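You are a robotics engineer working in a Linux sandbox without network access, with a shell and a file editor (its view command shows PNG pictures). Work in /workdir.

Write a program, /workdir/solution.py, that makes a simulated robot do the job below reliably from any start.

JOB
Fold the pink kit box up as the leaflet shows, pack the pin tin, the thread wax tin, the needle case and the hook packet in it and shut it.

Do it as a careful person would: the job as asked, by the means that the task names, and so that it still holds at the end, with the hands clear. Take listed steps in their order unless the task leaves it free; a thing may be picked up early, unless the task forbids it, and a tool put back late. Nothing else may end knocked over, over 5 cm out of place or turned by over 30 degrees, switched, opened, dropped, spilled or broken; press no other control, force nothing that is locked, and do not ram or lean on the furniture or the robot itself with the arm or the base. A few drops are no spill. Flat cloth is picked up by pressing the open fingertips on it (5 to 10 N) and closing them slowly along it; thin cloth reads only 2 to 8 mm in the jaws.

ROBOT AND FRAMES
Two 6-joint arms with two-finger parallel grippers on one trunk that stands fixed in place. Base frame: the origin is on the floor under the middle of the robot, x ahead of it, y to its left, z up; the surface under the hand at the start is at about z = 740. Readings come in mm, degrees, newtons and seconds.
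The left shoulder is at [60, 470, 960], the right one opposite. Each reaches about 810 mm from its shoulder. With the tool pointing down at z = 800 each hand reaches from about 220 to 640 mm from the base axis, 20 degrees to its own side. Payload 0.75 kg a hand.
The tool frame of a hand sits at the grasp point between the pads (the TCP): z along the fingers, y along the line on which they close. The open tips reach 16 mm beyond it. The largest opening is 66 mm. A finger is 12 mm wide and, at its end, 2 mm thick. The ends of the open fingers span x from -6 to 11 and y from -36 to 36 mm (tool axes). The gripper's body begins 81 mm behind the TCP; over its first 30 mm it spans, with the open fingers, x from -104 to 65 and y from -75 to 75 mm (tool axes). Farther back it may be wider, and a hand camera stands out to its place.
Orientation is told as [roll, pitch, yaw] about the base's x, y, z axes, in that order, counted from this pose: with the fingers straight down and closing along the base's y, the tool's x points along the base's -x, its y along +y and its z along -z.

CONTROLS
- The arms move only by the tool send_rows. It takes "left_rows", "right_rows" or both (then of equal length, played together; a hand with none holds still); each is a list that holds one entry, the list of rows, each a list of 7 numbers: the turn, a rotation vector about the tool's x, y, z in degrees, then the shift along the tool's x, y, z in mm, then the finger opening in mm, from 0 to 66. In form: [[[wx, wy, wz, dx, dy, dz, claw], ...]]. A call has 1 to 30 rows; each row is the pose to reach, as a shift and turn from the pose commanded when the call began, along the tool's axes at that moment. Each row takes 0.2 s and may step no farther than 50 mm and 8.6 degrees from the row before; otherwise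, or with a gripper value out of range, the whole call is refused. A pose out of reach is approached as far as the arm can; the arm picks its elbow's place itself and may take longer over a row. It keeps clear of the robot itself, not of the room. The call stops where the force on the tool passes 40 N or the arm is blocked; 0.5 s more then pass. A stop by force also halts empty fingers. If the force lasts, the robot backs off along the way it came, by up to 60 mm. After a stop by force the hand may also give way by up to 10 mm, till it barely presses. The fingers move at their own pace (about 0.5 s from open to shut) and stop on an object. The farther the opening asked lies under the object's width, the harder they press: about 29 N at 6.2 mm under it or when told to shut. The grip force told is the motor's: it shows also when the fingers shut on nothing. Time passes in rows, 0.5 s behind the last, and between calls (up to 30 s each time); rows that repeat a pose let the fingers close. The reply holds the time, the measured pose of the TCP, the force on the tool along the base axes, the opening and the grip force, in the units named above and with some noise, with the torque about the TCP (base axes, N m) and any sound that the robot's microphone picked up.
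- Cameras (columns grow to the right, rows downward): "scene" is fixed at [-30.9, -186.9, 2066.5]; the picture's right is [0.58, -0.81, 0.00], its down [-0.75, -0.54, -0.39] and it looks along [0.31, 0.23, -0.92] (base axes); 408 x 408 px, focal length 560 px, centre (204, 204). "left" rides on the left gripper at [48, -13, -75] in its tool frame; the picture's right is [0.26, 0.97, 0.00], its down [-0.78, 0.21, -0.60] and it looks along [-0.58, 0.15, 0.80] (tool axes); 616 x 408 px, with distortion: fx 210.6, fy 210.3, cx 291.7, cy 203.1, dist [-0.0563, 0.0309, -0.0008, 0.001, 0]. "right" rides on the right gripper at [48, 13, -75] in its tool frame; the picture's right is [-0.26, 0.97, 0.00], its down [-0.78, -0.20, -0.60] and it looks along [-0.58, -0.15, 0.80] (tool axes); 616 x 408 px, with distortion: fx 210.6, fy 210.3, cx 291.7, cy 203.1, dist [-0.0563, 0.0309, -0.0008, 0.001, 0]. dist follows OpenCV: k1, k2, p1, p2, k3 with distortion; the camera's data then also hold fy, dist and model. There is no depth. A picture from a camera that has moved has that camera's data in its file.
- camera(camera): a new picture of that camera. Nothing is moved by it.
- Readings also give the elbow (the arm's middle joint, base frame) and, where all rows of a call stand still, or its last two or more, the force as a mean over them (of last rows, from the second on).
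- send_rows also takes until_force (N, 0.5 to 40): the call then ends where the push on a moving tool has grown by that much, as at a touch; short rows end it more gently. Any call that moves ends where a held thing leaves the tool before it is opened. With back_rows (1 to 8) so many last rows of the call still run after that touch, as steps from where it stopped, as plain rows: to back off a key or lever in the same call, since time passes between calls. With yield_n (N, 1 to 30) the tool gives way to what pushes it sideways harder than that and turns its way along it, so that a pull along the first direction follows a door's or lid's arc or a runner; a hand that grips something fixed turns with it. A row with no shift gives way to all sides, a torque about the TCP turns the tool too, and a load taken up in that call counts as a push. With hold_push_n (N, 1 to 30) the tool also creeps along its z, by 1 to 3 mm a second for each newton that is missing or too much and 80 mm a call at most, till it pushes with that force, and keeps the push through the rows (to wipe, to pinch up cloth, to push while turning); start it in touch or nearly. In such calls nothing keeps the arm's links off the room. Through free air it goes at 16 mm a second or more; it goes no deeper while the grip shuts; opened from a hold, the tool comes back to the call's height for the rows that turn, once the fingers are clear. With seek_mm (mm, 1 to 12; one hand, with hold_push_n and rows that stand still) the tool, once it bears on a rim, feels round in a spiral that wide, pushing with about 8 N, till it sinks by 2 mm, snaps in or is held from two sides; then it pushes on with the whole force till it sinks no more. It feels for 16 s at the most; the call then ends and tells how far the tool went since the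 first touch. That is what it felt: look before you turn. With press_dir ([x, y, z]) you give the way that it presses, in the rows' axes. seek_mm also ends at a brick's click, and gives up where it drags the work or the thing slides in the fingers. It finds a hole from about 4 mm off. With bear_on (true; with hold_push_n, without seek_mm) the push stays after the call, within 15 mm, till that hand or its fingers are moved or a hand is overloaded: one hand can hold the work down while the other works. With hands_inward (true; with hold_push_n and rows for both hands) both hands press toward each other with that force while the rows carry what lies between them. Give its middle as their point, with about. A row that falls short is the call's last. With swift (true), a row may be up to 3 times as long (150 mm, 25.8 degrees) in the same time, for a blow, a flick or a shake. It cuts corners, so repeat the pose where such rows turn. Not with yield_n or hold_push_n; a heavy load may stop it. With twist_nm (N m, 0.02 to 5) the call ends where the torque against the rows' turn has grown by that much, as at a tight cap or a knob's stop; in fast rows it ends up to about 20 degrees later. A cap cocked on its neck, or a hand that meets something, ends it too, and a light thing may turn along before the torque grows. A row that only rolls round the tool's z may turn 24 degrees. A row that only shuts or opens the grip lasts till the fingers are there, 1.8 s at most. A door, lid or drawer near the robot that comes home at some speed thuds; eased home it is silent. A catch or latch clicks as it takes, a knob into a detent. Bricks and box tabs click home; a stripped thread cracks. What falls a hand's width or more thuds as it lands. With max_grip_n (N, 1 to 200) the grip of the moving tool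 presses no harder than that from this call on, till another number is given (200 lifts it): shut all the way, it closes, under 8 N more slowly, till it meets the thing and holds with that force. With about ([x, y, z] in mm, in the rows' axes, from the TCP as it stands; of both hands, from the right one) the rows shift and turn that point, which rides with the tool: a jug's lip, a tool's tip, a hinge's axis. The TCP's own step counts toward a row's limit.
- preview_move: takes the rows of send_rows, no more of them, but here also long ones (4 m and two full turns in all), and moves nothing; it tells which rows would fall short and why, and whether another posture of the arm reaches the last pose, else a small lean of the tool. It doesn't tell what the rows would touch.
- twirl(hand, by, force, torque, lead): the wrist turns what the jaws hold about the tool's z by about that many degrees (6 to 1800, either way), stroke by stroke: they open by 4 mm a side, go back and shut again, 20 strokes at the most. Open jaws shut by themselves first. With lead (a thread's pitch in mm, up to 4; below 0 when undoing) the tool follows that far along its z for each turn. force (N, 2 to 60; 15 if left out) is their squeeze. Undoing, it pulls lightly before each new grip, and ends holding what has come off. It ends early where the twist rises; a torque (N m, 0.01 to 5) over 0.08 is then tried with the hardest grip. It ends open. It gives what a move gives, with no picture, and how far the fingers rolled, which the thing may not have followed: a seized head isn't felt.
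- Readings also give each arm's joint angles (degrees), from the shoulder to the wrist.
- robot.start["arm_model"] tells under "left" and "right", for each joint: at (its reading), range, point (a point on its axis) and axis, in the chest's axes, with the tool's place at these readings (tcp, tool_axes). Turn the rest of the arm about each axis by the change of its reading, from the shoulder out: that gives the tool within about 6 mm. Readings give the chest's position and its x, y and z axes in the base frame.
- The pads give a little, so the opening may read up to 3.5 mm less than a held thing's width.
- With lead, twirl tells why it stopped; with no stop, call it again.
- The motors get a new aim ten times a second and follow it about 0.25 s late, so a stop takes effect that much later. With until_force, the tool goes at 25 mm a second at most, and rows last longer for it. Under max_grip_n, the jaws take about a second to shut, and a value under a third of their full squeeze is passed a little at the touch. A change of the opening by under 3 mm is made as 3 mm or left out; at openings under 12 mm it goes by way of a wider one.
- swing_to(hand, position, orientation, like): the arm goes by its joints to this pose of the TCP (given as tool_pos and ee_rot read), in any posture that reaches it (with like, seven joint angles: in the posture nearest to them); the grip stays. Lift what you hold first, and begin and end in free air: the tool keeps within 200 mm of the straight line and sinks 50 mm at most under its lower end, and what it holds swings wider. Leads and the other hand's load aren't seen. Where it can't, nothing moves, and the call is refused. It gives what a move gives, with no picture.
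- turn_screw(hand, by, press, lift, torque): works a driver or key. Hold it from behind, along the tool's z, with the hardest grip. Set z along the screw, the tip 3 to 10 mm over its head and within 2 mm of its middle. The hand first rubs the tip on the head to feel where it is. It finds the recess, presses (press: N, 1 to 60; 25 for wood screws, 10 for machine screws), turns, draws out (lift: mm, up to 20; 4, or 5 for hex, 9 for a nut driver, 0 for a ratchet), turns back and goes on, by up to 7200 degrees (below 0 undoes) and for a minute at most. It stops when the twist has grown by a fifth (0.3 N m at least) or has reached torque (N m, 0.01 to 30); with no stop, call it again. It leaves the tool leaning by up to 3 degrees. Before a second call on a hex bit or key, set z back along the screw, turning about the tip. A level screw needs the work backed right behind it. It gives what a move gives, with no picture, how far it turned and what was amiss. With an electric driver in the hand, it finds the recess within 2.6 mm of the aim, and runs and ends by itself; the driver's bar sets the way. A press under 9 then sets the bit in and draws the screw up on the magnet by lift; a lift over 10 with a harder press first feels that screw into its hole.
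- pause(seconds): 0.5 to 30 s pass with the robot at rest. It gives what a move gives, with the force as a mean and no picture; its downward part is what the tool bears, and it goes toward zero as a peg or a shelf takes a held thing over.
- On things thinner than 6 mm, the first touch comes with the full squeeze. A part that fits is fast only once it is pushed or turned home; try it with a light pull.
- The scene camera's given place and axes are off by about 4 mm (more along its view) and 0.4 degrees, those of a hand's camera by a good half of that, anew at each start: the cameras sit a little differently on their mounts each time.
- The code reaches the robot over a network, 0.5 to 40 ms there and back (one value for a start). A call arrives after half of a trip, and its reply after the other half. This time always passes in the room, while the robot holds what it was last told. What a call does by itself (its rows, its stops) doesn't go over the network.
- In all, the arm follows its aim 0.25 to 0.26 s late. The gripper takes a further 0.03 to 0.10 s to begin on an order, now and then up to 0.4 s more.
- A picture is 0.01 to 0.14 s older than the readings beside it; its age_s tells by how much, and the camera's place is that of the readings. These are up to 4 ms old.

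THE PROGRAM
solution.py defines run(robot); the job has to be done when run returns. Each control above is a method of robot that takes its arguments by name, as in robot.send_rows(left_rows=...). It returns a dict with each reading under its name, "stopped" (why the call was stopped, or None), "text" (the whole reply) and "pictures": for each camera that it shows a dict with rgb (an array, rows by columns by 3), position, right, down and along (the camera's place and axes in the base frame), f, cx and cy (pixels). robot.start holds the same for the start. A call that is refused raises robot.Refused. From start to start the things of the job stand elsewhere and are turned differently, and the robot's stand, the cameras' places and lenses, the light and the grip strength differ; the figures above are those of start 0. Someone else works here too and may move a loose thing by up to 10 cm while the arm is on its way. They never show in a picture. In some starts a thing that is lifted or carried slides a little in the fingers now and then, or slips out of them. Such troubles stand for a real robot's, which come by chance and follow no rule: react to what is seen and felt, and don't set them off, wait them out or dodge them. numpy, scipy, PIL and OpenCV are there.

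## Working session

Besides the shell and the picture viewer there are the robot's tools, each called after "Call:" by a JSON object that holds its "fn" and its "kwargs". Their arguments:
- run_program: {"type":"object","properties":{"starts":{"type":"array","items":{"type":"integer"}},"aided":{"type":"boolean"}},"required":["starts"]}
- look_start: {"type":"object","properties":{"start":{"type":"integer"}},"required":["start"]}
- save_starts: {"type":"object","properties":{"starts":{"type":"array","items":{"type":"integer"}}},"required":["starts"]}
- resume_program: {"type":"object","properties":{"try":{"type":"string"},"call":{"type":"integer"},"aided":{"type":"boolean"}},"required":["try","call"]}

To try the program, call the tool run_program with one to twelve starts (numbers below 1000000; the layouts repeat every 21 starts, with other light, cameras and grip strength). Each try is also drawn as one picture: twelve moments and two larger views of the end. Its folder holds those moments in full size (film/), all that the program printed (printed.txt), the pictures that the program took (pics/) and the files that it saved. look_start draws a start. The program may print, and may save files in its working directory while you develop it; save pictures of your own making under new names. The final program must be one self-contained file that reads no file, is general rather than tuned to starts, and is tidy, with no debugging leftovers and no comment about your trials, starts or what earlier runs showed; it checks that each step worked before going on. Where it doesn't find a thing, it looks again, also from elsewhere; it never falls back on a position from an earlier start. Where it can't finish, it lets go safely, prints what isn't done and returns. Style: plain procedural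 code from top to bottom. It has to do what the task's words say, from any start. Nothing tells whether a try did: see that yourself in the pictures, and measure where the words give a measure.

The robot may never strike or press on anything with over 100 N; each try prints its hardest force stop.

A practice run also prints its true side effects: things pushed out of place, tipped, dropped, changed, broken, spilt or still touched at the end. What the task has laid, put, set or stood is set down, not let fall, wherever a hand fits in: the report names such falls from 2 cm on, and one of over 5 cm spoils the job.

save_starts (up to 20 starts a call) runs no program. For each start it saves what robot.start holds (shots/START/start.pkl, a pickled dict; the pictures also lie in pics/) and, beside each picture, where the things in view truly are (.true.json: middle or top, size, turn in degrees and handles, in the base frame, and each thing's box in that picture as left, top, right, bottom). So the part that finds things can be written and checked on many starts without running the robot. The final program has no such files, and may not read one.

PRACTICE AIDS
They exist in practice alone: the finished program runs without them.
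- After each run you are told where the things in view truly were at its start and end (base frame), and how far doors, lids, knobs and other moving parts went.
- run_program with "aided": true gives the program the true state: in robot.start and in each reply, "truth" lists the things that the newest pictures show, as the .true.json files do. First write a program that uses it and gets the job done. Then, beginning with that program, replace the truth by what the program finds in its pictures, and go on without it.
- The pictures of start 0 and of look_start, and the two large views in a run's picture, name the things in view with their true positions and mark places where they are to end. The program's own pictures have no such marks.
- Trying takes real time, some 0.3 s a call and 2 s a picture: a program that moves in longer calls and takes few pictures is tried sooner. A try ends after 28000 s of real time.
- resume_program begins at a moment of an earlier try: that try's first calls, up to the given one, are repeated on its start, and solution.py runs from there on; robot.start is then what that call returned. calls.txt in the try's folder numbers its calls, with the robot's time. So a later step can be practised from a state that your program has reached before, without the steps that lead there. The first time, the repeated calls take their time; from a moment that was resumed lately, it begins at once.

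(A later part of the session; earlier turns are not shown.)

View /workdir/view/a.png

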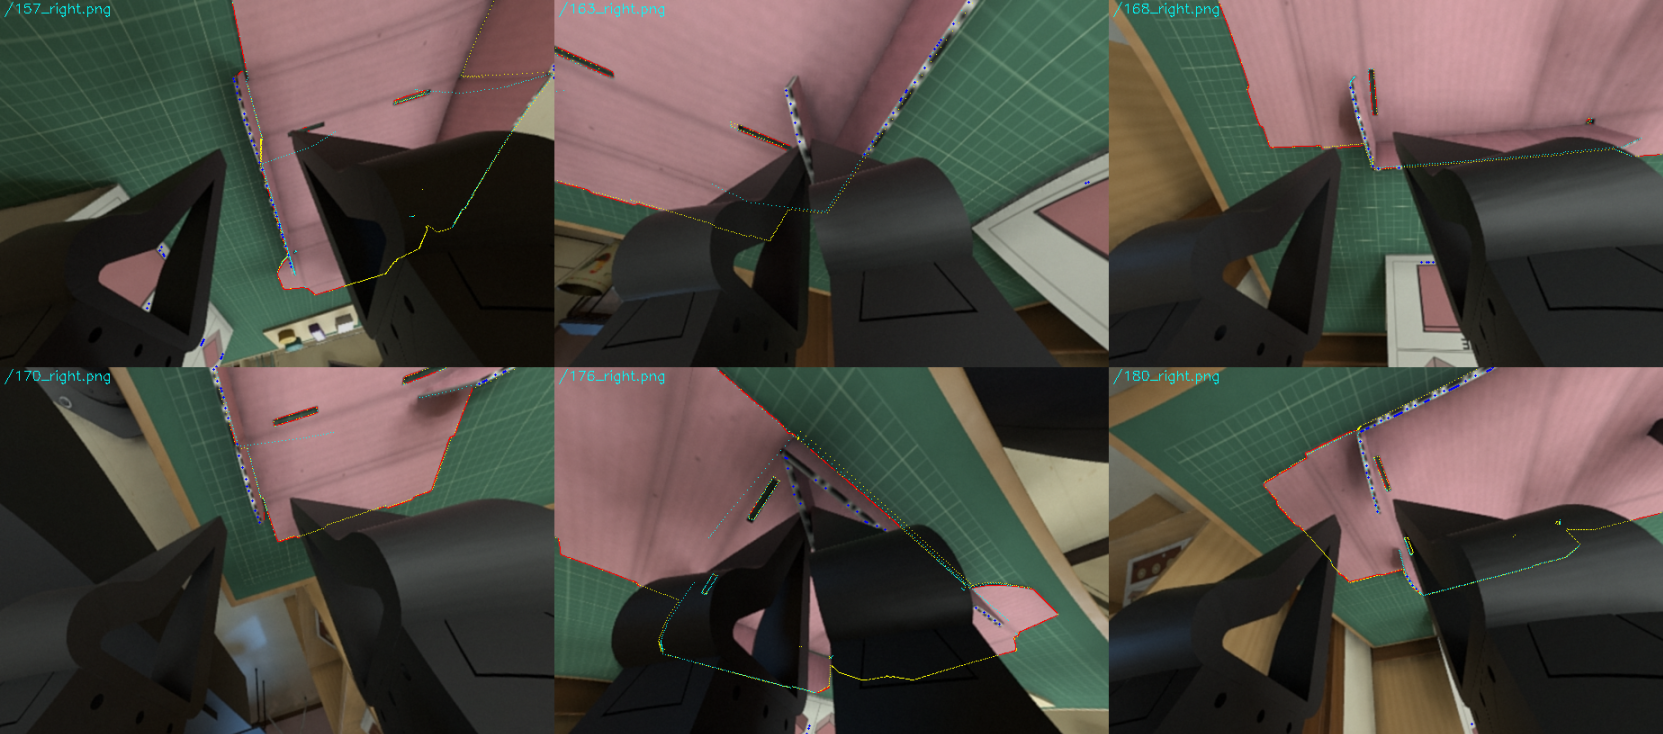

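```bash
cd /workdir; wc -l src/*.py dev/*.py; cat src/a_head.py
```

```text
   257 src/a_head.py
   398 src/b_vision.py
   248 src/c_motion.py
   394 src/d_strokes.py
   105 src/dbg.py
   337 src/e_steps.py
   114 src/f_pack.py
    76 src/g_close.py
   168 src/h_run.py
    55 dev/base0.py
    29 dev/cal0.py
    38 dev/cal1.py
    42 dev/common.py
    53 dev/e.py
    77 dev/e_closing_053.py
    10 dev/ed.py
    28 dev/kin.py
     8 dev/lib.py
    27 dev/load.py
    11 dev/mk.py
    45 dev/mock.py
   106 dev/old_close.py
    12 dev/plan1.py
    15 dev/rect.py
    62 dev/search.py
    14 dev/servo.py
    16 dev/shape.py
    10 dev/sheet.py
    20 dev/stiff.py
   101 dev/v0.py
  2876 total
"""Fold the pink kit box, pack the four notions in it and shut it."""
import re
from collections import namedtuple
from itertools import product

import cv2
import numpy as np
from scipy.ndimage import map_coordinates
from scipy.spatial import cKDTree
from scipy.spatial.distance import cdist
from scipy.spatial.transform import Rotation

TABLE = 740.0
HANDS = ("left", "right")
UP = np.array([0.0, 0.0, 1.0])
state = {}


class Trouble(Exception):
    """A step did not work and cannot be mended."""


class Mishap(Exception):
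    """A stroke went wrong and may be tried again."""


# ---------------------------------------------------------------- geometry

def vec(*parts):
    return np.array(parts, float)


def unit(v):
    return np.asarray(v, float) / np.linalg.norm(v)


def turn(rotvec):
    """Rotation matrix of a rotation vector in degrees."""
    return cv2.Rodrigues(np.radians(np.asarray(rotvec, float)))[0]


def rotvec(R):
    return Rotation.from_matrix(R).as_rotvec(degrees=True)


def rot_y(deg):
    c, s = np.cos(np.radians(deg)), np.sin(np.radians(deg))
    return np.array([[c, 0, s], [0, 1, 0], [-s, 0, c]])


def rot_z(deg):
    c, s = np.cos(np.radians(deg)), np.sin(np.radians(deg))
    return np.array([[c, -s, 0], [s, c, 0], [0, 0, 1]])


def wrap(deg):
    return (deg + 180) % 360 - 180


def tool_axes(along, closing):
    """Tool axes with the fingers along one direction, closing as near as may be along another."""
    z = unit(along)
    y = unit(closing - z * (z @ closing))
    return np.stack([np.cross(y, z), y, z], 1)


# ---------------------------------------------------------------- the arms

SIDE = {"left": 1, "right": -1}
UPPER_ARM, ELBOW_OFFSET, FOREARM, WRIST = 300.0, 59.55, 300.0, 199.7


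def shoulder(hand):
    return vec(60, 470 * SIDE[hand], 960)


def forward(hand, q):
    """Pose of the TCP at the six joint angles q."""
    s = -SIDE[hand]
    upper = rot_z(s * q[0]) @ rot_y(q[1])
    fore = upper @ rot_y(q[2])
    R = fore @ rot_z(s * q[3]) @ rot_y(q[4]) @ rot_z(s * q[5])
    return shoulder(hand) + upper @ vec(ELBOW_OFFSET, 0, UPPER_ARM) + FOREARM * fore[:, 2] + WRIST * R[:, 2], R


def inverse(hand, p, R):
    """Joint angles for a pose of the TCP; beyond reach, those of the stretched arm."""
    s = -SIDE[hand]
    w = p - WRIST * R[:, 2] - shoulder(hand)
    upper, offset = np.hypot(UPPER_ARM, ELBOW_OFFSET), np.arctan2(ELBOW_OFFSET, UPPER_ARM)
    bend = np.arccos(np.clip((w @ w - upper ** 2 - FOREARM ** 2) / (2 * upper * FOREARM), -1, 1))
    lift = np.arctan2(np.hypot(w[0], w[1]), w[2]) - np.arctan2(FOREARM * np.sin(bend), upper + FOREARM * np.cos(bend))
    waist, lift, elbow = np.degrees([np.arctan2(w[1], w[0]), lift - offset, bend + offset])
    M = (rot_z(waist) @ rot_y(lift + elbow)).T @ R
    roll, pitch, spin = np.degrees([np.arctan2(M[1, 2], M[0, 2]), np.arccos(np.clip(M[2, 2], -1, 1)),
                                    np.arctan2(M[2, 1], -M[2, 0])])
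    return vec(s * waist, lift, elbow, s * roll, pitch, s * spin)


def joint_margin(hand, p, R):
    """Degrees by which a pose stays inside the joint ranges and away from the arm's singular postures."""
    q = inverse(hand, p, R)
    return min(68 - q[1], (q[2] - 42) / 2, 170 - q[2], 170 - abs(q[3]), q[4] - 10, 124 - q[4], 172 - abs(q[5]))


# ---------------------------------------------------------------- the hands

TIP = vec(2.8, 0, 16)


def fingertip(finger, claw):
    """Middle of a fingertip's inner edge in the tool frame; finger is +1 or -1, or 0 for the point between them."""
    return TIP + vec(0, finger * claw / 2, 0)


def finger_edges(finger, claw):
    """Points along the four long edges of a finger, or of both."""
    tip = np.array([(-2, 0, 16), (7.5, 0, 16), (-2, 2.3, 16), (7.5, 2.3, 16)])
    root = np.array([(-23, 3, -44), (27, 3, -44), (-20, 27, -44), (22, 27, -44)])
    points = (tip + (root - tip) * np.linspace(0, 1, 61)[:, None, None]).reshape(-1, 3) + vec(0, claw / 2, 0)
    return np.vstack([points * [1, s, 1] for s in ([finger] if finger else [-1, 1])])


FINGER_BALLS = np.array([(2.8, 1.5, 12, 5), (2.8, 4, 0, 9), (8, 8, -15, 11), (-4, 8, -15, 11), (14, 14, -38, 16),
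                         (-12, 14, -38, 16), (8, 15, -60, 18), (-8, 15, -60, 18)])
BODY_BALLS = np.array([(x, y, -82, 20) for x in (-10, 10) for y in (-62, -35, 0, 35, 62)] + [
    (-12, 0, -113, 33), (-55, 0, -120, 16), (-80, 0, -115, 30), (-100, 0, -112, 31), (50, 13, -79, 18),
    (50, -13, -79, 18), (0, 0, -150, 38), (0, 0, -195, 40)])
FINGERS = 2 * len(FINGER_BALLS)


def hand_balls(hand, p, R, claw):
    """Centres and radii of balls that cover the fingers (they come first), the gripper and the forearm."""
    finger = FINGER_BALLS + [0, claw / 2, 0, 0]
    balls = np.vstack([finger, finger * [1, -1, 1, 1], BODY_BALLS])
    q = inverse(hand, p, R)
    forearm = rot_z(-SIDE[hand] * q[0]) @ rot_y(q[1] + q[2])[:, 2]
    return (np.vstack([balls[:, :3] @ R.T + p, p - WRIST * R[:, 2] - np.outer([50, 100, 150, 200], forearm)]),
            np.r_[balls[:, 3], 32, 32, 35, 35])


def gap_between(a, b):
    return (cdist(a[0], b[0]) - a[1][:, None] - b[1]).min()


# ---------------------------------------------------------------- the blank

CARD = 2.8


def both_halves(half):
    return half + [(-x, y) for x, y in half[::-1]]


def blank_panels():
    """Each panel's parent, a point of its crease, its direction from the crease and its outline, lying flat.

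    The box frame has its origin under the middle of the floor and its y toward the lid."""
    panels = {
        "floor": (None, None, None, both_halves([(96.4, -71.6), (96.4, 71.6)])),
        "front": ("floor", (0, -71.6), (0, -1), both_halves([(96.4, -119.7), (96.4, -71.6)])),
        "rim": ("front", (0, -119.7), (0, -1), both_halves([(94.2, -126.4), (94.6, -119.7)])),
        "inner": ("rim", (0, -126.4), (0, -1), both_halves(
            [(36, -170.9), (37.7, -173.7), (69.8, -173.7), (71.5, -170.9), (91.4, -170.9), (94.2, -126.4)])),
        "back": ("floor", (0, 71.6), (0, 1), both_halves([(96.4, 71.6), (96.4, 119.7)])),
        "lid": ("back", (0, 119.7), (0, 1), both_halves([(92, 119.7), (92, 252.7)])),
        "flap": ("lid", (0, 252.7), (0, 1), both_halves([(87.8, 252.7), (76.3, 292.2)]))}
    pairs = {
        "side": ("floor", (96.4, 0), (1, 0), [(96.4, -68.3), (144.4, -68.3), (144.4, 68.3), (96.4, 68.3)]),
        "front ear": ("side", (0, -68.3), (0, -1),
                      [(99.7, -126.6), (133, -126.6), (142.9, -106.7), (142.9, -68.3), (99.7, -68.3)]),
        "back ear": ("side", (0, 68.3), (0, 1),
                     [(99.7, 68.3), (142.9, 68.3), (142.9, 103.3), (133, 122.6), (99.7, 122.6)]),
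        "wing": ("lid", (92, 0), (1, 0),
                 [(92, 124.3), (102, 127.5), (109.5, 132.7), (116, 140), (132.2, 171), (132.2, 229.6), (92, 245.8)])}
    for s in (-1, 1):
        for name, (parent, crease, way, outline) in pairs.items():
            panels[name, s] = ((parent, s) if parent in pairs else parent, (s * crease[0], crease[1]),
                               (s * way[0], way[1]), [(s * x, y) for x, y in outline][::s])
    return panels


PANELS = blank_panels()
NAMES = list(PANELS)
INDEX = {name: i for i, name in enumerate(NAMES)}


def blank_samples():
    """A map of the flat blank (half millimetres), and points with tangents along every outline and slot."""
    layout = np.full((1000, 640), -1, np.int16)
    slots = [[(s * x, y) for x, y in [(35.2, -67), (35.2, -62.8), (71.5, -62.8), (71.5, -67)]][::s] for s in (-1, 1)]
    rows = []
    for i, outline in [(i, PANELS[name][3]) for i, name in enumerate(NAMES)] + [(-1, slot) for slot in slots]:
        outline = np.array(outline, float)
        cv2.fillPoly(layout, [np.round((outline + [160, 190]) * 32).astype(np.int32)], i, shift=4)
        for a, b in zip(outline, np.roll(outline, -1, 0)):
            n = max(1, int(np.linalg.norm(b - a) / 2))
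            rows += [(max(i, 0), *(a + (b - a) * (k + 0.5) / n), 0, *unit(b - a), 0) for k in range(n)]
    rows = np.array(rows)
    return layout, rows[:, 0].astype(int), rows[:, 1:4], rows[:, 4:7]


def carried_by(name):
    return [] if name == "floor" else [name] + carried_by(PANELS[name][0])


LAYOUT, EDGE_PANEL, EDGE_POINT, EDGE_TANGENT = blank_samples()
MOVED_BY = np.array([[crease in carried_by(name) for crease in NAMES] for name in NAMES], int)


def panel_frames(angles):
    """For each panel the turn and shift that take it from the flat blank to its place in the box frame.

    The panel that lies on the mat, the base, keeps its place."""
    R, t = np.zeros((len(NAMES), 3, 3)), np.zeros((len(NAMES), 3))
    R[0], t[0] = np.eye(3), UP * CARD / 2
    for i in range(1, len(NAMES)):
        parent, crease, way, _ = PANELS[NAMES[i]]
        j, fold, c = INDEX[parent], turn(vec(way[1], -way[0], 0) * angles[i]), vec(*crease, 0)
        R[i], t[i] = R[j] @ fold, t[j] + R[j] @ (c - fold @ c)
    base = INDEX[state["base"]]
    return R[base].T @ R, (t - t[base]) @ R[base] + t[0]


def panel_at(x, y):
    """Number of the panel at points of the flat blank, or -1."""
    return LAYOUT[np.clip((y + 190) * 2 + 0.5, 0, 999).astype(int), np.clip((x + 160) * 2 + 0.5, 0, 639).astype(int)]


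CUT_EDGE = panel_at(*(EDGE_POINT + 1.5 * np.cross(EDGE_TANGENT, UP))[:, :2].T) < 0


def cast(frames, origin, rays):
    """How far along each ray it first meets the card (inf where it does not)."""
    depth = np.full(len(rays), np.inf)
    for i, (R, t) in enumerate(zip(*frames)):
        o, d = (origin - t) @ R, rays @ R
        for face in (-CARD / 2, CARD / 2):
            k = (face - o[2]) / np.where(abs(d[:, 2]) < 1e-9, 1e-9, d[:, 2])
            hit = (panel_at(o[0] + k * d[:, 0], o[1] + k * d[:, 1]) == i) & (k > 0)
            depth = np.where(hit, np.minimum(depth, k), depth)
    return depth


def card_cloud(angles, without=()):
    """Points that cover the card, but for some panels, in the box frame."""
    x, y = (grid.ravel() for grid in np.meshgrid(np.arange(-144, 145, 6.0), np.arange(-170, 292, 6.0)))
    panel = np.r_[panel_at(x, y), EDGE_PANEL[::2]]
    keep = ~np.isin(panel, [-1] + [INDEX[name] for name in without])
    R, t = panel_frames(angles)
    return np.einsum("nij,nj->ni", R[panel[keep]], np.vstack([np.c_[x, y, 0 * x], EDGE_POINT[::2]])[keep]) + t[panel[keep]]


def panel_point(angles, name, spot):
    """Where a spot of the flat blank lies in the box frame, and the axes of its panel."""
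    R, t = (part[INDEX[name]] for part in panel_frames(angles))
    return R @ vec(*spot, 0) + t, R
```

```bash
cd /workdir; cat src/b_vision.py
```

```text
# ---------------------------------------------------------------- pictures

def camera_given(picture):
    axes = np.stack([picture["right"], picture["down"], picture["along"]], 1)
    return np.array(picture["position"], float), Rotation.from_matrix(axes).as_matrix()


def lens(picture):
    K = np.array([[picture["f"], 0, picture["cx"] - 0.5], [0, picture.get("fy", picture["f"]), picture["cy"] - 0.5],
                  [0, 0, 1]])
    return K, np.array(picture.get("dist", np.zeros(5)), float)


def undistort(picture, pixels):
    """Pixels as points of the ideal image plane, one unit before the camera."""
    if len(pixels) == 0:
        return np.zeros((0, 2))
    pixels = np.array(pixels, float).reshape(-1, 1, 2)
    return cv2.undistortPointsIter(pixels, *lens(picture), None, None, (3, 15, 1e-4)).reshape(-1, 2)


def colours(picture):
    """The smoothed picture and its log ratios red/green and blue/green, balanced on the cutting mat."""
    image = cv2.GaussianBlur(picture["rgb"].astype(np.float32), (0, 0), 0.9) + 2
    red, blue = np.log(image[..., 0] / image[..., 1]), np.log(image[..., 2] / image[..., 1])
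    mat = (red < -0.25) & (red > -0.65) & (blue < -0.1) & (blue > -0.45) & (image[..., 1] > 50)
    if mat.sum() > 1500:
        red, blue = red - np.median(red[mat]) - 0.44, blue - np.median(blue[mat]) - 0.23
    return image, red, blue


def card_and_mat(image, red, blue):
    card = (red > 0.14) & (red < 0.6) & (blue > -0.12) & (blue < 0.13) & (image[..., 0] > 70)
    return card, (red < -0.17) & (blue < -0.08) & (image[..., 1] > 35)


def find_edges(picture, layer, least, bright, dark):
    """Edges of a layer between two masks, on the ideal image plane, with normals toward the dark side."""
    gx, gy = (cv2.Sobel(layer, cv2.CV_32F, *d) / 8 for d in ((1, 0), (0, 1)))
    strength = np.hypot(gx, gy)
    rows, cols = (i + 4 for i in np.nonzero(strength[4:-4, 4:-4] > least))
    pixels, peak = np.stack([cols, rows], 1).astype(float), strength[rows, cols]
    normals = -np.stack([gx[rows, cols], gy[rows, cols]], 1) / peak[:, None]

    def beside(values, step, order=0):
        return map_coordinates(values, (pixels + step * normals).T[::-1], order=order, mode="nearest")

    before, after = beside(strength, -1, 1), beside(strength, 1, 1)
    keep = (peak > before) & (peak >= after) & beside(bright, -2.5) & beside(dark, 2.5)
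    shift = 0.5 * (before - after) / np.minimum(before - 2 * peak + after, -1e-6)
    pixels, normals = (pixels + shift[:, None] * normals)[keep], normals[keep]
    points = undistort(picture, pixels)
    along = undistort(picture, pixels + normals[:, ::-1] * [-1, 1]) - points
    return points, along[:, ::-1] * [1, -1] / np.linalg.norm(along, axis=1, keepdims=True)


def find_flutes(picture, image, red, blue):
    """The pale flutes that show in the card's cut edges, on the ideal image plane."""
    green, card = image[..., 1], card_and_mat(image, red, blue)[0].astype(np.uint8)
    peaks = (green == cv2.dilate(green, np.ones((3, 3)))) & (cv2.morphologyEx(green, cv2.MORPH_OPEN, np.ones((11, 11))) < 0.8 * green)
    pale = (abs(red) < 0.11) & (blue > -0.3) & (blue < 0.06) & (green > 70)
    return undistort(picture, np.argwhere(peaks & pale & (cv2.dilate(card, np.ones((11, 11))) > 0))[:, ::-1])


def robot_parts(image):
    return (image.max(2) < 110) & (np.ptp(image, axis=2) < 22)


# ---------------------------------------------------------------- the estimate
# One Gaussian estimate holds the box's pose, its crease angles, and the errors of the arms and cameras.

def state_slots():
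    sizes = {"box": 6, "creases": len(NAMES), "scene": 6}
    for hand in HANDS:
        sizes.update({(hand, "offset"): 6, (hand, "play"): 6, (hand, "mount"): 6, (hand, "sag"): 2})
    ends = np.cumsum(list(sizes.values()))
    return {name: np.arange(end - n, end) for (name, n), end in zip(sizes.items(), ends)}, ends[-1]


SLOT, STATE_SIZE = state_slots()
FLUTE_WORTH = 5
PLAY = vec(0.3, 0.15, 0.2, 0.3, 0.3, 0.35)


def begin_estimate(start):
    spread = np.zeros(STATE_SIZE)
    spread[SLOT["box"]] = [30, 30, 0.1, 0.03, 0.03, 8]
    spread[SLOT["creases"]] = 0.1
    spread[SLOT["scene"]] = [4, 4, 7, 0.4, 0.4, 0.4]
    for hand in HANDS:
        spread[SLOT[hand, "offset"]] = [1.5, 1.5, 1.5, 3, 3, 3]
        spread[SLOT[hand, "play"]] = PLAY
        spread[SLOT[hand, "mount"]] = [2, 2, 3.5, 0.3, 0.3, 0.3]
        spread[SLOT[hand, "sag"]] = 0.7
        p, R = read_pose(start, hand)
        o, C = camera_given(start["pictures"][hand])
        state["mount", hand] = (o - p) @ R, R.T @ C
    state["mean"], state["cov"], state["base"] = np.zeros(STATE_SIZE), np.diag(spread ** 2), "floor"
    state["things"] = {}


def read_pose(reply, hand):
    R = Rotation.from_euler("xyz", reply[hand + "_ee_rot"], degrees=True).as_matrix()
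    return np.array(reply[hand + "_tool_pos"], float), R @ np.diag([-1.0, 1.0, -1.0])


def reset(slots, mean, spread):
    """Forget what is known of some entries of the estimate."""
    state["cov"][slots, :] = state["cov"][:, slots] = 0
    state["mean"][slots], state["cov"][slots, slots] = mean, np.square(spread)


def loosen(slots, spread):
    state["cov"][slots, slots] += np.square(spread)


def joint_error(hand, q, x):
    """True minus read joint angles."""
    error = x[SLOT[hand, "offset"]] + x[SLOT[hand, "play"]]
    error[1:3] += x[SLOT[hand, "sag"]] * (np.sin(np.radians([q[1] + 11, q[1] + q[2]])) - 0.8)
    return error


def true_from_read(hand, p, R, x=None):
    q = inverse(hand, p, R)
    return forward(hand, q + joint_error(hand, q, state["mean"] if x is None else x))


def box_pose(x=None):
    box = (state["mean"] if x is None else x)[SLOT["box"]]
    return box[:3] + UP * TABLE, turn([box[3], box[4], 0]) @ rot_z(box[5])


def box_place():
    return state["mean"][SLOT["box"][[0, 1, 5]]]


def angle(name):
    return state["mean"][SLOT["creases"][INDEX[name]]]


def creases(changed=()):
    """All crease angles, some of them changed."""
    angles = state["mean"][SLOT["creases"]].copy()
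    for name, value in dict(changed).items():
        angles[INDEX[name]] = value
    return angles


def camera_pose(view, x=None):
    """Where the camera of a view truly was."""
    x = state["mean"] if x is None else x
    if view["camera"] == "scene":
        (o, C), error = camera_given(view["picture"]), x[SLOT["scene"]]
        return o + error[:3], turn(error[3:]) @ C
    hand = view["camera"]
    (p, R), (o, C), error = true_from_read(hand, *view["read"], x), state["mount", hand], x[SLOT[hand, "mount"]]
    return p + R @ (o + error[:3]), R @ turn(error[3:]) @ C


def camera_in_box(view, x):
    (o, C), (b, B) = camera_pose(view, x), box_pose(x)
    return (o - b) @ B, B.T @ C


def camera_jacobian(view, x):
    """How the camera's place and axes in the box frame change with the estimate."""
    camera = view["camera"]
    own = [SLOT["scene"]] if camera == "scene" else [SLOT[camera, part] for part in ("offset", "mount", "sag")]
    o, C = camera_in_box(view, x)
    J = np.zeros((6, STATE_SIZE))
    for i in np.concatenate([SLOT["box"], *own]):
        o1, C1 = camera_in_box(view, x + 0.01 * (np.arange(STATE_SIZE) == i))
        W = C1 @ C.T
        J[:, i] = np.r_[o1 - o, W[2, 1], W[0, 2], W[1, 0]] / 0.01
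    if camera != "scene":
        J[:, SLOT[camera, "play"]] = J[:, SLOT[camera, "offset"]]
    return J


def model_edges(frames, o, C, f, cut):
    """The box's outline, or the middles of its cut edges, as a camera sees them:
    panels, points in the box frame, image points and outward normals."""
    R, t = frames[0][EDGE_PANEL], frames[1][EDGE_PANEL]
    eye = np.einsum("nij,ni->nj", R, o - t) - EDGE_POINT
    rim_seen = eye[:, 0] * EDGE_TANGENT[:, 1] - eye[:, 1] * EDGE_TANGENT[:, 0] > 0
    flat = EDGE_POINT + np.outer(np.sign(eye[:, 2]) * np.where(rim_seen, -1, 1), UP * CARD / 2 * (not cut))
    points = np.einsum("nij,nj->ni", R, flat) + t
    seen, tangent = (points - o) @ C, np.einsum("nij,nj->ni", R, EDGE_TANGENT) @ C
    image = seen[:, :2] / np.maximum(seen[:, 2:], 1)
    along = tangent[:, :2] - image * tangent[:, 2:]
    normals = along[:, ::-1] * [-1, 1] * np.sign(eye[:, 2:]) / (np.linalg.norm(along, axis=1, keepdims=True) + 1e-9)
    k = np.nonzero((seen[:, 2] > 20) & (abs(image) < 2.2).all(1) & (rim_seen & CUT_EDGE | (not cut)))[0]
    depth = cast(frames, o, np.c_[image[k] + normals[k] * 1.5 / f * (not cut), np.ones(len(k))] @ C.T)
    k = k[depth > seen[k, 2] - 4 if cut else np.isinf(depth)]
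    return EDGE_PANEL[k], points[k], image[k], normals[k]


def edge_residuals(view, x, reach):
    """Match the view's edges and flutes to the model: residuals (pixels), their Jacobian, and what each counts."""
    frames, (o, C), f = panel_frames(x[SLOT["creases"]]), camera_in_box(view, x), view["picture"]["f"]
    matches = [(np.zeros(0, int), np.zeros((0, 3)), np.zeros((0, 2)), np.zeros((0, 2)), np.zeros((0, 2)), np.zeros(0))]
    for cut, (seen, facing) in enumerate((view["edges"], (view["flutes"], 0 * view["flutes"]))):
        panel, points, image, normals = model_edges(frames, o, C, f, cut)
        if len(panel) and len(seen):
            gap, j = cKDTree(np.c_[image * f, normals * reach * (not cut)]).query(np.c_[seen * f, facing * reach])
            matches.append((panel[j], points[j], image[j], normals[j] / (1 + cut), seen, (gap < reach) * FLUTE_WORTH ** cut))
    panel, points, image, normals, seen, counts = map(np.concatenate, zip(*matches))
    gradient = np.c_[normals, -(normals * image).sum(1)] @ C.T * f / ((points - o) @ C[:, 2:])
    J = np.c_[-gradient, np.cross(gradient, points - o)] @ camera_jacobian(view, x)
    for i in range(1, len(NAMES)):
        _, crease, way, _ = PANELS[NAMES[i]]
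        axis, pivot = frames[0][i] @ vec(way[1], -way[0], 0), frames[0][i] @ vec(*crease, 0) + frames[1][i]
        moved = MOVED_BY[panel, i] - MOVED_BY[INDEX[state["base"]], i]
        J[:, SLOT["creases"][i]] = np.radians(np.cross(points - pivot, gradient) @ axis) * moved
    return ((image - seen) * normals).sum(1) * f, J, counts


def fit_view(view, prior=None):
    """The estimate as one view would change it: mean, covariance, and the number of edge points explained."""
    prior, information = state["mean"] if prior is None else prior, np.linalg.inv(state["cov"])
    x = prior.copy()
    for scale in (16, 10, 6, 4, 2.5, 1.5, 1, 1):
        residual, J, counts = edge_residuals(view, x, 3 * scale + 6)
        weight = counts / (1 + (residual / scale) ** 2) ** 2 / (10 * scale ** 2)
        H = information + J.T @ (J * weight[:, None])
        x -= np.linalg.solve(H, J.T @ (weight * residual) + information @ (x - prior))
    return x, np.linalg.inv(H), int(counts[abs(residual) < 1.5].sum())


def fit_fingers(hand, picture, claw):
    """Learn where a hand's camera sits from the outline of the fingertips; tells whether they were made out."""
    image = colours(picture)[0]
    dark = robot_parts(image)
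    edge, edge_normal = find_edges(picture, image.mean(2), 5, ~dark, dark)
    corners = np.array([(-9.7, 2.2, -6), (-2, 0, 16), (7.5, 0, 16), (7.5, 3.2, 16), (12.1, 12.2, -6)]) + [0, claw / 2, 0]
    lines = [(s, corners[i] * [1, s, 1], corners[i + 1] * [1, s, 1]) for s in (-1, 1) for i in (0, 1, 3)]
    points = np.vstack([np.linspace(a, b, 24)[2:-2] for _, a, b in lines])
    tangents = np.repeat([s * (b - a) for s, a, b in lines], 20, 0)
    (o, C), slots, f = state["mount", hand], SLOT[hand, "mount"], picture["f"]
    prior, information, x = state["mean"], np.linalg.inv(state["cov"]), state["mean"].copy()
    for scale in (8, 5, 3, 2, 1, 1):
        eye, axes = o + x[slots[:3]], turn(x[slots[3:]]) @ C
        seen, tangent = (points - eye) @ axes, tangents @ axes
        image = seen[:, :2] / seen[:, 2:]
        normals = (tangent[:, :2] - image * tangent[:, 2:])[:, ::-1] * [-1, 1]
        normals /= np.linalg.norm(normals, axis=1, keepdims=True)
        gap, j = cKDTree(np.c_[edge * f, edge_normal * 25]).query(np.c_[image * f, normals * 25])
        residual = ((image - edge[j]) * normals).sum(1) * f
        gradient = np.c_[normals, -(normals * image).sum(1)] @ axes.T * f / seen[:, 2:]
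        J = np.zeros((len(points), STATE_SIZE))
        J[:, slots] = np.c_[-gradient, np.radians(np.cross(gradient, points - eye))]
        weight = (gap < 3 * scale + 3) / (1 + (residual / scale) ** 2) ** 2 / (3 * scale ** 2)
        H = information + J.T @ (J * weight[:, None])
        x -= np.linalg.solve(H, J.T @ (weight * residual) + information @ (x - prior))
    found = ((gap < 5) & (abs(residual) < 1)).reshape(6, -1).mean(1).min() > 0.4
    if found:
        state["mean"], state["cov"] = x, np.linalg.inv(H)
    return found


def make_view(camera, picture, reply):
    layers = colours(picture)
    return {"camera": camera, "picture": picture, "colours": layers,
            "edges": find_edges(picture, layers[0][..., 0], 5, *card_and_mat(*layers)), "flutes": find_flutes(picture, *layers),
            "read": None if camera == "scene" else read_pose(reply, camera)}


def pixels_of(view, points):
    """Where points of the base frame lie in a view's picture; those behind the camera or far aside, outside it."""
    o, C = camera_pose(view)
    seen = (np.reshape(points, (-1, 3)) - o) @ C
    pixels = cv2.projectPoints(seen, np.zeros(3), np.zeros(3), *lens(view["picture"]))[0].reshape(-1, 2)
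    pixels[(seen[:, 2] < 5) | (abs(seen[:, :2]).max(1) > 2.2 * seen[:, 2])] = -99
    return pixels


def on_plane(view, layer, xs, ys, z):
    """A layer of a picture as it lies on a level plane; rows go along x and columns along y."""
    grid = np.stack(np.meshgrid(xs, ys, [z], indexing="ij"), -1)
    return cv2.remap(layer.astype(np.float32), pixels_of(view, grid).astype(np.float32).reshape(len(xs), -1, 2), None,
                     cv2.INTER_LINEAR)


def box_candidates(view, yaws, cell=6):
    """Places (x, y, yaw) at which the card, folded as it is, covers most of the pink in a view; the best first."""
    card, hidden = card_and_mat(*view["colours"])[0], robot_parts(view["colours"][0])
    xs, ys = np.arange(-120, 960, cell), np.arange(-840, 780, cell)
    pink = on_plane(view, np.where(card, 1, np.where(hidden, 0, -1)), xs, ys, TABLE)
    eye, cloud, found = camera_pose(view)[0] - box_pose()[0], card_cloud(creases()), []
    for yaw in yaws:
        points = cloud @ rot_z(yaw).T
        cells = np.round((points[:, :2] - np.outer(points[:, 2] / eye[2], eye[:2])) / cell).astype(int)
        shadow = np.zeros(np.ptp(cells, axis=0) + 1, np.float32)
        shadow[tuple((cells - cells.min(0)).T)] = 1
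        cover = cv2.matchTemplate(pink, cv2.morphologyEx(shadow, cv2.MORPH_CLOSE, np.ones((3, 3))), cv2.TM_CCORR)
        corner = np.unravel_index(cover.argmax(), cover.shape) - cells.min(0)
        found.append((cover.max(), vec(xs[0] + corner[0] * cell, ys[0] + corner[1] * cell, yaw)))
    return [place for _, place in sorted(found, key=lambda entry: -entry[0])]


def box_is_near(place, spread):
    reset(SLOT["box"][[0, 1, 5]], place, [spread, spread, spread / 2])


def find_box(view, yaws):
    """Search a whole view for the box; tells whether a place was found that explains the card's edges."""
    fits = []
    for place in box_candidates(view, yaws)[:5]:
        box_is_near(place, 12)
        fits.append(fit_view(view))
    mean, cov, explained = max(fits, key=lambda fit: fit[2])
    found = explained > 0.65 * max(len(view["edges"][0]), 100)
    if found:
        state["mean"], state["cov"] = mean, cov
    say("find_box", view["camera"], explained, len(view["edges"][0]), est_line(), "TRUE", truth_line())
    return found


# ---------------------------------------------------------------- the notions
# Each is known by its colour and outline; its place is the middle of its foot and its turn.

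Thing = namedtuple("Thing", "length width height red blue brightness")
BOARD = "notions board"
THINGS = {
    BOARD: Thing(240, 160, 8, (-0.06, 0.16), (-0.42, -0.19), 70),
    "pin tin": Thing(50, 50, 18, (-2, -0.36), (-0.12, 0.2), 50),
    "thread wax tin": Thing(44, 44, 18, (-0.08, 0.26), (-2, -0.56), 60),
    "needle case": Thing(85, 28, 18, (0.02, 0.7), (0.2, 2), 25),
    "hook packet": Thing(65, 40, 18, (-0.1, 0.17), (-0.19, 0.1), 125)}
NOTIONS = list(THINGS)[1:]


def footprint(name, yaw):
    length, width = THINGS[name][:2]
    if length == width:
        return np.array([(rot_z(deg) @ vec(length / 2, 0, 0))[:2] for deg in range(0, 360, 10)])
    return np.array([(1, 1), (-1, 1), (-1, -1), (1, -1)]) * [length / 2, width / 2] @ rot_z(yaw)[:2, :2].T


def lies_within(point, centre, yaw, length, width):
    return (abs((point - centre) @ rot_z(yaw))[:2] < [length / 2, width / 2]).all()


def support_at(point):
    """The height of what a thing stands on."""
    if lies_within(point, box_pose()[0], box_place()[2], 193, 143):
        return TABLE + CARD
    on_board = BOARD in state["things"] and lies_within(point, *state["things"][BOARD], *THINGS[BOARD][:2])
    return TABLE + THINGS[BOARD].height * on_board


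def match_thing(view, name, near, reach, yaws, cell):
    """How well (up to 2) a thing's top stands out at its best place within reach of a point, and that place."""
    thing, (image, red, blue) = THINGS[name], view["colours"]
    own = ((thing.red[0] < red) & (red < thing.red[1]) & (thing.blue[0] < blue) & (blue < thing.blue[1])
           & (image[..., 1] > thing.brightness))
    half = int((np.hypot(thing.length, thing.width) / 2 + 26) / cell)
    xs, ys = (near[i] + cell * np.arange(-(reach[i] // cell) - half, reach[i] // cell + half + 1) for i in (0, 1))
    layer = on_plane(view, np.where(own, 1, np.where(robot_parts(image), 0, -1)), xs, ys, near[2] + thing.height)
    layer = cv2.morphologyEx(layer, cv2.MORPH_CLOSE, np.ones((9 // cell,) * 2))
    eye, found = camera_pose(view)[0] - near, []

    def filled(points):
        hull = cv2.convexHull(np.round((points[:, ::-1] / cell + half) * 16).astype(np.int32))
        return cv2.fillConvexPoly(np.zeros((2 * half + 1,) * 2, np.float32), hull, 1, shift=4)

    for yaw in yaws if thing.length > thing.width else [0]:
        outline = footprint(name, yaw)
        top, whole = filled(outline), filled(np.vstack([outline, outline + eye[:2] * thing.height / eye[2]]))
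        ring = cv2.dilate(whole, np.ones((1 + 2 * (7 // cell),) * 2)) - whole
        score = cv2.matchTemplate(layer, top / top.sum() - ring / ring.sum(), cv2.TM_CCORR)
        i, j = np.unravel_index(score.argmax(), score.shape)
        found.append((score[i, j], vec(xs[i + half], ys[j + half], near[2]), yaw))
    return max(found, key=lambda entry: entry[0])


def find_things(view, *names):
    """Search the table in a view for some things, and note their places; tells whether all were seen."""
    seen = 0
    for name in names:
        _, point, yaw = match_thing(view, name, vec(410, 0, TABLE + 4), (225, 450), range(0, 180, 6), 3)
        point[2] = TABLE if name == BOARD else support_at(point)
        score, point, yaw = match_thing(view, name, point, (14, 14), yaw + np.arange(-7.5, 8, 1.5), 1)
        say("thing", name, round(score, 2), point, yaw, "TRUE", TRUTH.get(name, {}).get("centre"), TRUTH.get(name, {}).get("yaw"))
        if score > (0.85 if name == BOARD else 1.3):
            state["things"][name], seen = (point, yaw), seen + 1
    return seen == len(names)


def thing_cloud(name):
    """Points that cover a thing's top."""
    point, yaw = state["things"][name]
    outline = footprint(name, yaw)
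    rim = np.vstack([np.linspace(a, b, 2 + int(np.linalg.norm(b - a) / 6)) for a, b in zip(outline, np.roll(outline, 1, 0))])
    points = np.vstack([rim * share for share in np.linspace(1, 0.2, 5)])
    return np.c_[points, np.full(len(points), THINGS[name].height)] + point
```

```bash
cd /workdir; cat src/c_motion.py
```

```text
# ---------------------------------------------------------------- moving
# The joints are springs with friction: each is led by its friction's width in the way it is going,
# and aimed beyond its place by as much as makes the fingertips push with the force that is wanted.

FRICTION = vec(0.12, 0.88, 0.38, 0.2, 0.27, 0.2)
STIFFNESS = vec(145, 210, 320, 35, 80, 8)
Pose = namedtuple("Pose", "p R claw force", defaults=(np.zeros(3),))


def begin(robot):
    state.clear()
    state["robot"], state["reply"], state["clicks"] = robot, robot.start, 0
    for hand in HANDS:
        restart_command(hand)
        state["claw", hand] = float(np.clip(robot.start[hand + "_gripper_width"], 0, 66))
    begin_estimate(robot.start)


def read_joints(hand):
    return inverse(hand, *read_pose(state["reply"], hand))


def restart_command(hand):
    state["command", hand] = read_pose(state["reply"], hand)
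    state["aim", hand], state["force", hand] = read_joints(hand), np.zeros(3)
    state["lead", hand], state["bias", hand], state["hold", hand] = np.zeros(6), np.zeros(6), None


def hand_pose(hand):
    """Where the hand truly is."""
    return Pose(*true_from_read(hand, *read_pose(state["reply"], hand)), state["reply"][hand + "_gripper_width"])


def aimed_pose(hand):
    """Where the hand was last sent."""
    return Pose(*true_from_read(hand, *forward(hand, state["aim", hand])), state["claw", hand], state["force", hand])


def joints_for(hand, pose):
    """The joint readings at which the hand truly has this pose."""
    q = inverse(hand, pose.p, pose.R)
    return q - joint_error(hand, q - joint_error(hand, q, state["mean"]), state["mean"])


def give(hand, q, force):
    """By how many degrees each joint gives while the fingertips push with this force."""
    if not force.any():
        return np.zeros(6)
    tips = [p + R @ TIP for p, R in (forward(hand, q + step) for step in np.vstack([np.zeros(6), np.eye(6) / 100]))]
    return np.degrees(np.degrees((tips[1:] - tips[0]) @ force / 10) / STIFFNESS)


def between(a, b, step, degrees):
    """Evenly spaced poses from a (left out) to b."""
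    swing = rotvec(a.R.T @ b.R)
    n = int(np.ceil(max(1e-6, np.linalg.norm(b.p - a.p) / step, np.linalg.norm(swing) / degrees,
                        np.linalg.norm(b.force - a.force) / 4)))
    return [Pose(a.p + (b.p - a.p) * k, a.R @ turn(swing * k), a.claw + (b.claw - a.claw) * k,
                 a.force + (b.force - a.force) * k) for k in np.arange(1, n + 1) / n]


def send(tracks, **options):
    """Play tracks of (joint readings, opening, force) for one hand or both."""
    rows = {hand: [Pose(*state["command", hand], state["claw", hand])] for hand in tracks}
    last = {hand: state["aim", hand] + give(hand, state["aim", hand], state["force", hand]) for hand in tracks}
    for k in range(max(map(len, tracks.values()))):
        steps = {}
        for hand, track in tracks.items():
            q, claw, force = track[min(k, len(track) - 1)]
            state["aim", hand], state["claw", hand], state["force", hand] = q, float(np.clip(claw, 0, 66)), force
            q = q + give(hand, q, force)
            state["lead", hand], last[hand] = np.clip(state["lead", hand] + 12 * (q - last[hand]), -FRICTION, FRICTION), q
            target = Pose(*forward(hand, q + state["lead", hand] - state["bias", hand]), state["claw", hand])
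            steps[hand] = between(rows[hand][-1], target, 48, 8.4)
        for hand, poses in steps.items():
            rows[hand] += poses + poses[-1:] * (max(map(len, steps.values())) - len(poses))
    for hand in tracks:
        reset(SLOT[hand, "play"], 0, PLAY)
    play({hand: rows[hand][1:] for hand in tracks}, options)


def play(rows, options):
    """Send rows of read poses; card that merely slides out from between open fingers does not end the move."""
    while any(rows.values()):
        arguments, done = {}, 30
        for hand in rows:
            (p, R), part = state["command", hand], rows[hand][:done]
            arguments[hand + "_rows"] = [[np.r_[rotvec(R.T @ row.R), (row.p - p) @ R, np.clip(row.claw, 0, 66)].tolist()
                                          for row in part]]
            state["command", hand] = part[-1][:2]
        reply = state["reply"] = state["robot"].send_rows(**arguments, **options)
        state["clicks"] += "".join(re.findall(r"heard.*", reply["text"])).count("click")
        slid = re.search(r"row (\d+).*left the tool", reply["stopped"] or "")
        if slid and len(rows) == 1 and part[int(slid[1]) - 1].claw > 3:
            done = int(slid[1])
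            state["command", hand] = read_pose(reply, hand)
            rows[hand][done:done] = between(Pose(*state["command", hand], part[done - 1].claw), part[done - 1], 48, 8.4)
        elif reply["stopped"] or "commanded pose is now" in reply["text"]:
            for hand in rows:
                restart_command(hand)
            raise Mishap(reply["stopped"] or "the arm fell short")
        rows = {hand: rows[hand][done:] for hand in rows}


def line_track(hand, poses, step, degrees=4):
    last, track = aimed_pose(hand), []
    for pose in poses:
        track += [(joints_for(hand, at), at.claw, at.force) for at in between(last, pose, step, degrees)]
        last = pose
    return track


def move(hand, *poses, step=10, degrees=4, **options):
    """Move along straight lines."""
    send({hand: line_track(hand, poses, step, degrees)}, **options)


def glide(hand, *poses):
    """Move along straight lines through free air, and learn by how much the arm ends off its aim."""
    move(hand, *poses)
    state["bias", hand] += 0.8 * (read_joints(hand) - state["aim", hand])


def joint_path(hand, poses):
    """Poses along a way that is straight in the joints between the given ones."""
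    path = []
    for a, b in zip(poses, poses[1:]):
        q0, q1 = inverse(hand, a.p, a.R), inverse(hand, b.p, b.R)
        rough = [forward(hand, q0 + (q1 - q0) * k / 6) for k in range(7)]
        n = 1 + int(sum(max(np.linalg.norm(v[0] - u[0]) / 30, np.linalg.norm(rotvec(u[1].T @ v[1])) / 7)
                        for u, v in zip(rough, rough[1:])))
        path += [Pose(*forward(hand, q0 + (q1 - q0) * k), a.claw + (b.claw - a.claw) * k) for k in np.arange(1, n + 1) / n]
    return path


def swing(hand, *poses):
    """Move through free air, ending gently."""
    path = joint_path(hand, [aimed_pose(hand), *poses])
    path[-1:] = between(([aimed_pose(hand)] + path)[-2], path[-1], 10, 3)
    send({hand: [(joints_for(hand, pose), pose.claw, pose.force) for pose in path]})
    state["bias", hand] += 0.5 * (read_joints(hand) - state["aim", hand])


def set_claw(hand, claw, limit=200):
    send({hand: [(state["aim", hand], claw, state["force", hand])] * 2}, max_grip_n=limit)


def take_view(camera):
    return make_view(camera, state["robot"].camera(camera=camera)["pictures"][camera], state["reply"])


def other_guesses():
    """The estimate with a crease that was just worked at other angles, or with the box shifted."""
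    mean, spread = state["mean"], np.sqrt(np.diag(state["cov"]))
    for i in SLOT["creases"][spread[SLOT["creases"]] > 4]:
        yield from (np.where(np.arange(STATE_SIZE) == i, bend, mean) for bend in (2, 30, 60, 90) if abs(bend - mean[i]) > 12)
    for i in SLOT["box"][spread[SLOT["box"]] > 4]:
        yield from (mean + shift * state["cov"][i] / spread[i] for shift in (-2.5, 2.5))


def look(camera):
    """Take a picture and bring the estimate up to date with it."""
    view = take_view(camera)
    (mean, cov, view["explained"]), seen = fit_view(view), len(view["edges"][0])
    for guess in other_guesses():
        if view["explained"] < 0.92 * seen + FLUTE_WORTH * len(view["flutes"]) - 10:
            fit = fit_view(view, guess)
            if fit[2] > 1.04 * view["explained"] + 12:
                mean, cov, view["explained"] = fit
    if view["explained"] < 0.5 * seen - 30:
        raise Mishap("the box is not where it was expected")
    state["mean"], state["cov"] = mean, cov
    return view


# ---------------------------------------------------------------- finding room

PLATFORM_EDGE, PLATFORM_TOP = 183.0, 835.0
LEAFLET_FOOT, LEAFLET_FACE, LEAFLET_HALF = vec(615, 0, TABLE), vec(-0.84, 0, 0.545), 240.0


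def other(hand):
    return HANDS[hand == "left"]


def leaning(spin, lean, toward):
    """Tool axes: the fingers down, turned by spin, then tipped by lean so that they point toward a heading."""
    return turn(rot_z(toward) @ vec(0, -lean, 0)) @ rot_z(spin) @ np.diag([-1.0, 1.0, -1.0])


def parked(hand):
    return Pose(vec(270, 370 * SIDE[hand], 1010), leaning(0, 0, 0), 66)


def room_around(balls, press=0):
    """Clearance from the leaflet, of all but the fingers from the table, and of the hand as it is aimed for
    pressing down from the robot's platform."""
    c, r = balls
    platform = np.hypot(np.maximum(c[:, 0] - PLATFORM_EDGE, 0), np.maximum(c[:, 2] - 2.5 * press - PLATFORM_TOP, 0)) - r
    leaflet = np.maximum((c - LEAFLET_FOOT) @ LEAFLET_FACE, abs(c[:, 1]) - LEAFLET_HALF) - r
    return min(platform.min(), leaflet.min(), (c[:, 2] - r)[FINGERS:].min() - TABLE)


def card_tree(shapes, without=()):
    """A search tree over the raised card at some sets of crease angles, and over the things around it."""
    b, B = box_pose()
    cloud = np.vstack([card_cloud(angles, [name for name in without if name in INDEX]) for angles in shapes])
    things = [thing_cloud(name) for name in state["things"] if name not in without]
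    return cKDTree(np.vstack([cloud[cloud[:, 2] > 6] @ B.T + b, -100 * UP, *things]))


def room_from_card(balls, tree, first=0):
    return (tree.query(balls[0][first:])[0] - balls[1][first:]).min()


def travel(hand, pose):
    """Bring a hand through free air to a pose, by the most direct way that has room."""
    start, tree = aimed_pose(hand)._replace(force=np.zeros(3)), card_tree([creases()])
    rest = hand_balls(other(hand), *hand_pose(other(hand))[:3])

    def room(at):
        balls = hand_balls(hand, *at[:3])
        low = (balls[0][:, 2] - balls[1]).min() - TABLE
        return min(room_around(balls), gap_between(balls, rest) - 8, room_from_card(balls, tree), low,
                   4 * joint_margin(hand, at.p, at.R) + 25)

    def via(at, rise, out):
        return at._replace(p=at.p + UP * rise + unit((shoulder(hand) - at.p) * [1, 1, 0]) * out)

    ways = [[pose]] + [[via(start, *shift), via(pose, *shift), pose] for shift in (
        (40, 0), (80, 0), (50, 60), (120, 30), (110, 110), (200, 60))]
    ways += [[via(start, *shift), parked(hand), via(pose, *shift), pose] for shift in ((60, 20), (150, 40))]
    enough, widest = min(18, room(start) - 1, room(pose) - 1), (-np.inf, None)
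    for way in ways:
        widest = max(widest, (min(map(room, joint_path(hand, [start, *way]))), way), key=lambda entry: entry[0])
        if widest[0] >= enough:
            break
    if widest[0] < min(enough, 0):
        raise Mishap(f"the {hand} hand finds no free way")
    swing(hand, *widest[1])


def park(*hands):
    for hand in hands or HANDS:
        if np.linalg.norm(aimed_pose(hand).p - parked(hand).p) > 15:
            travel(hand, parked(hand))
```

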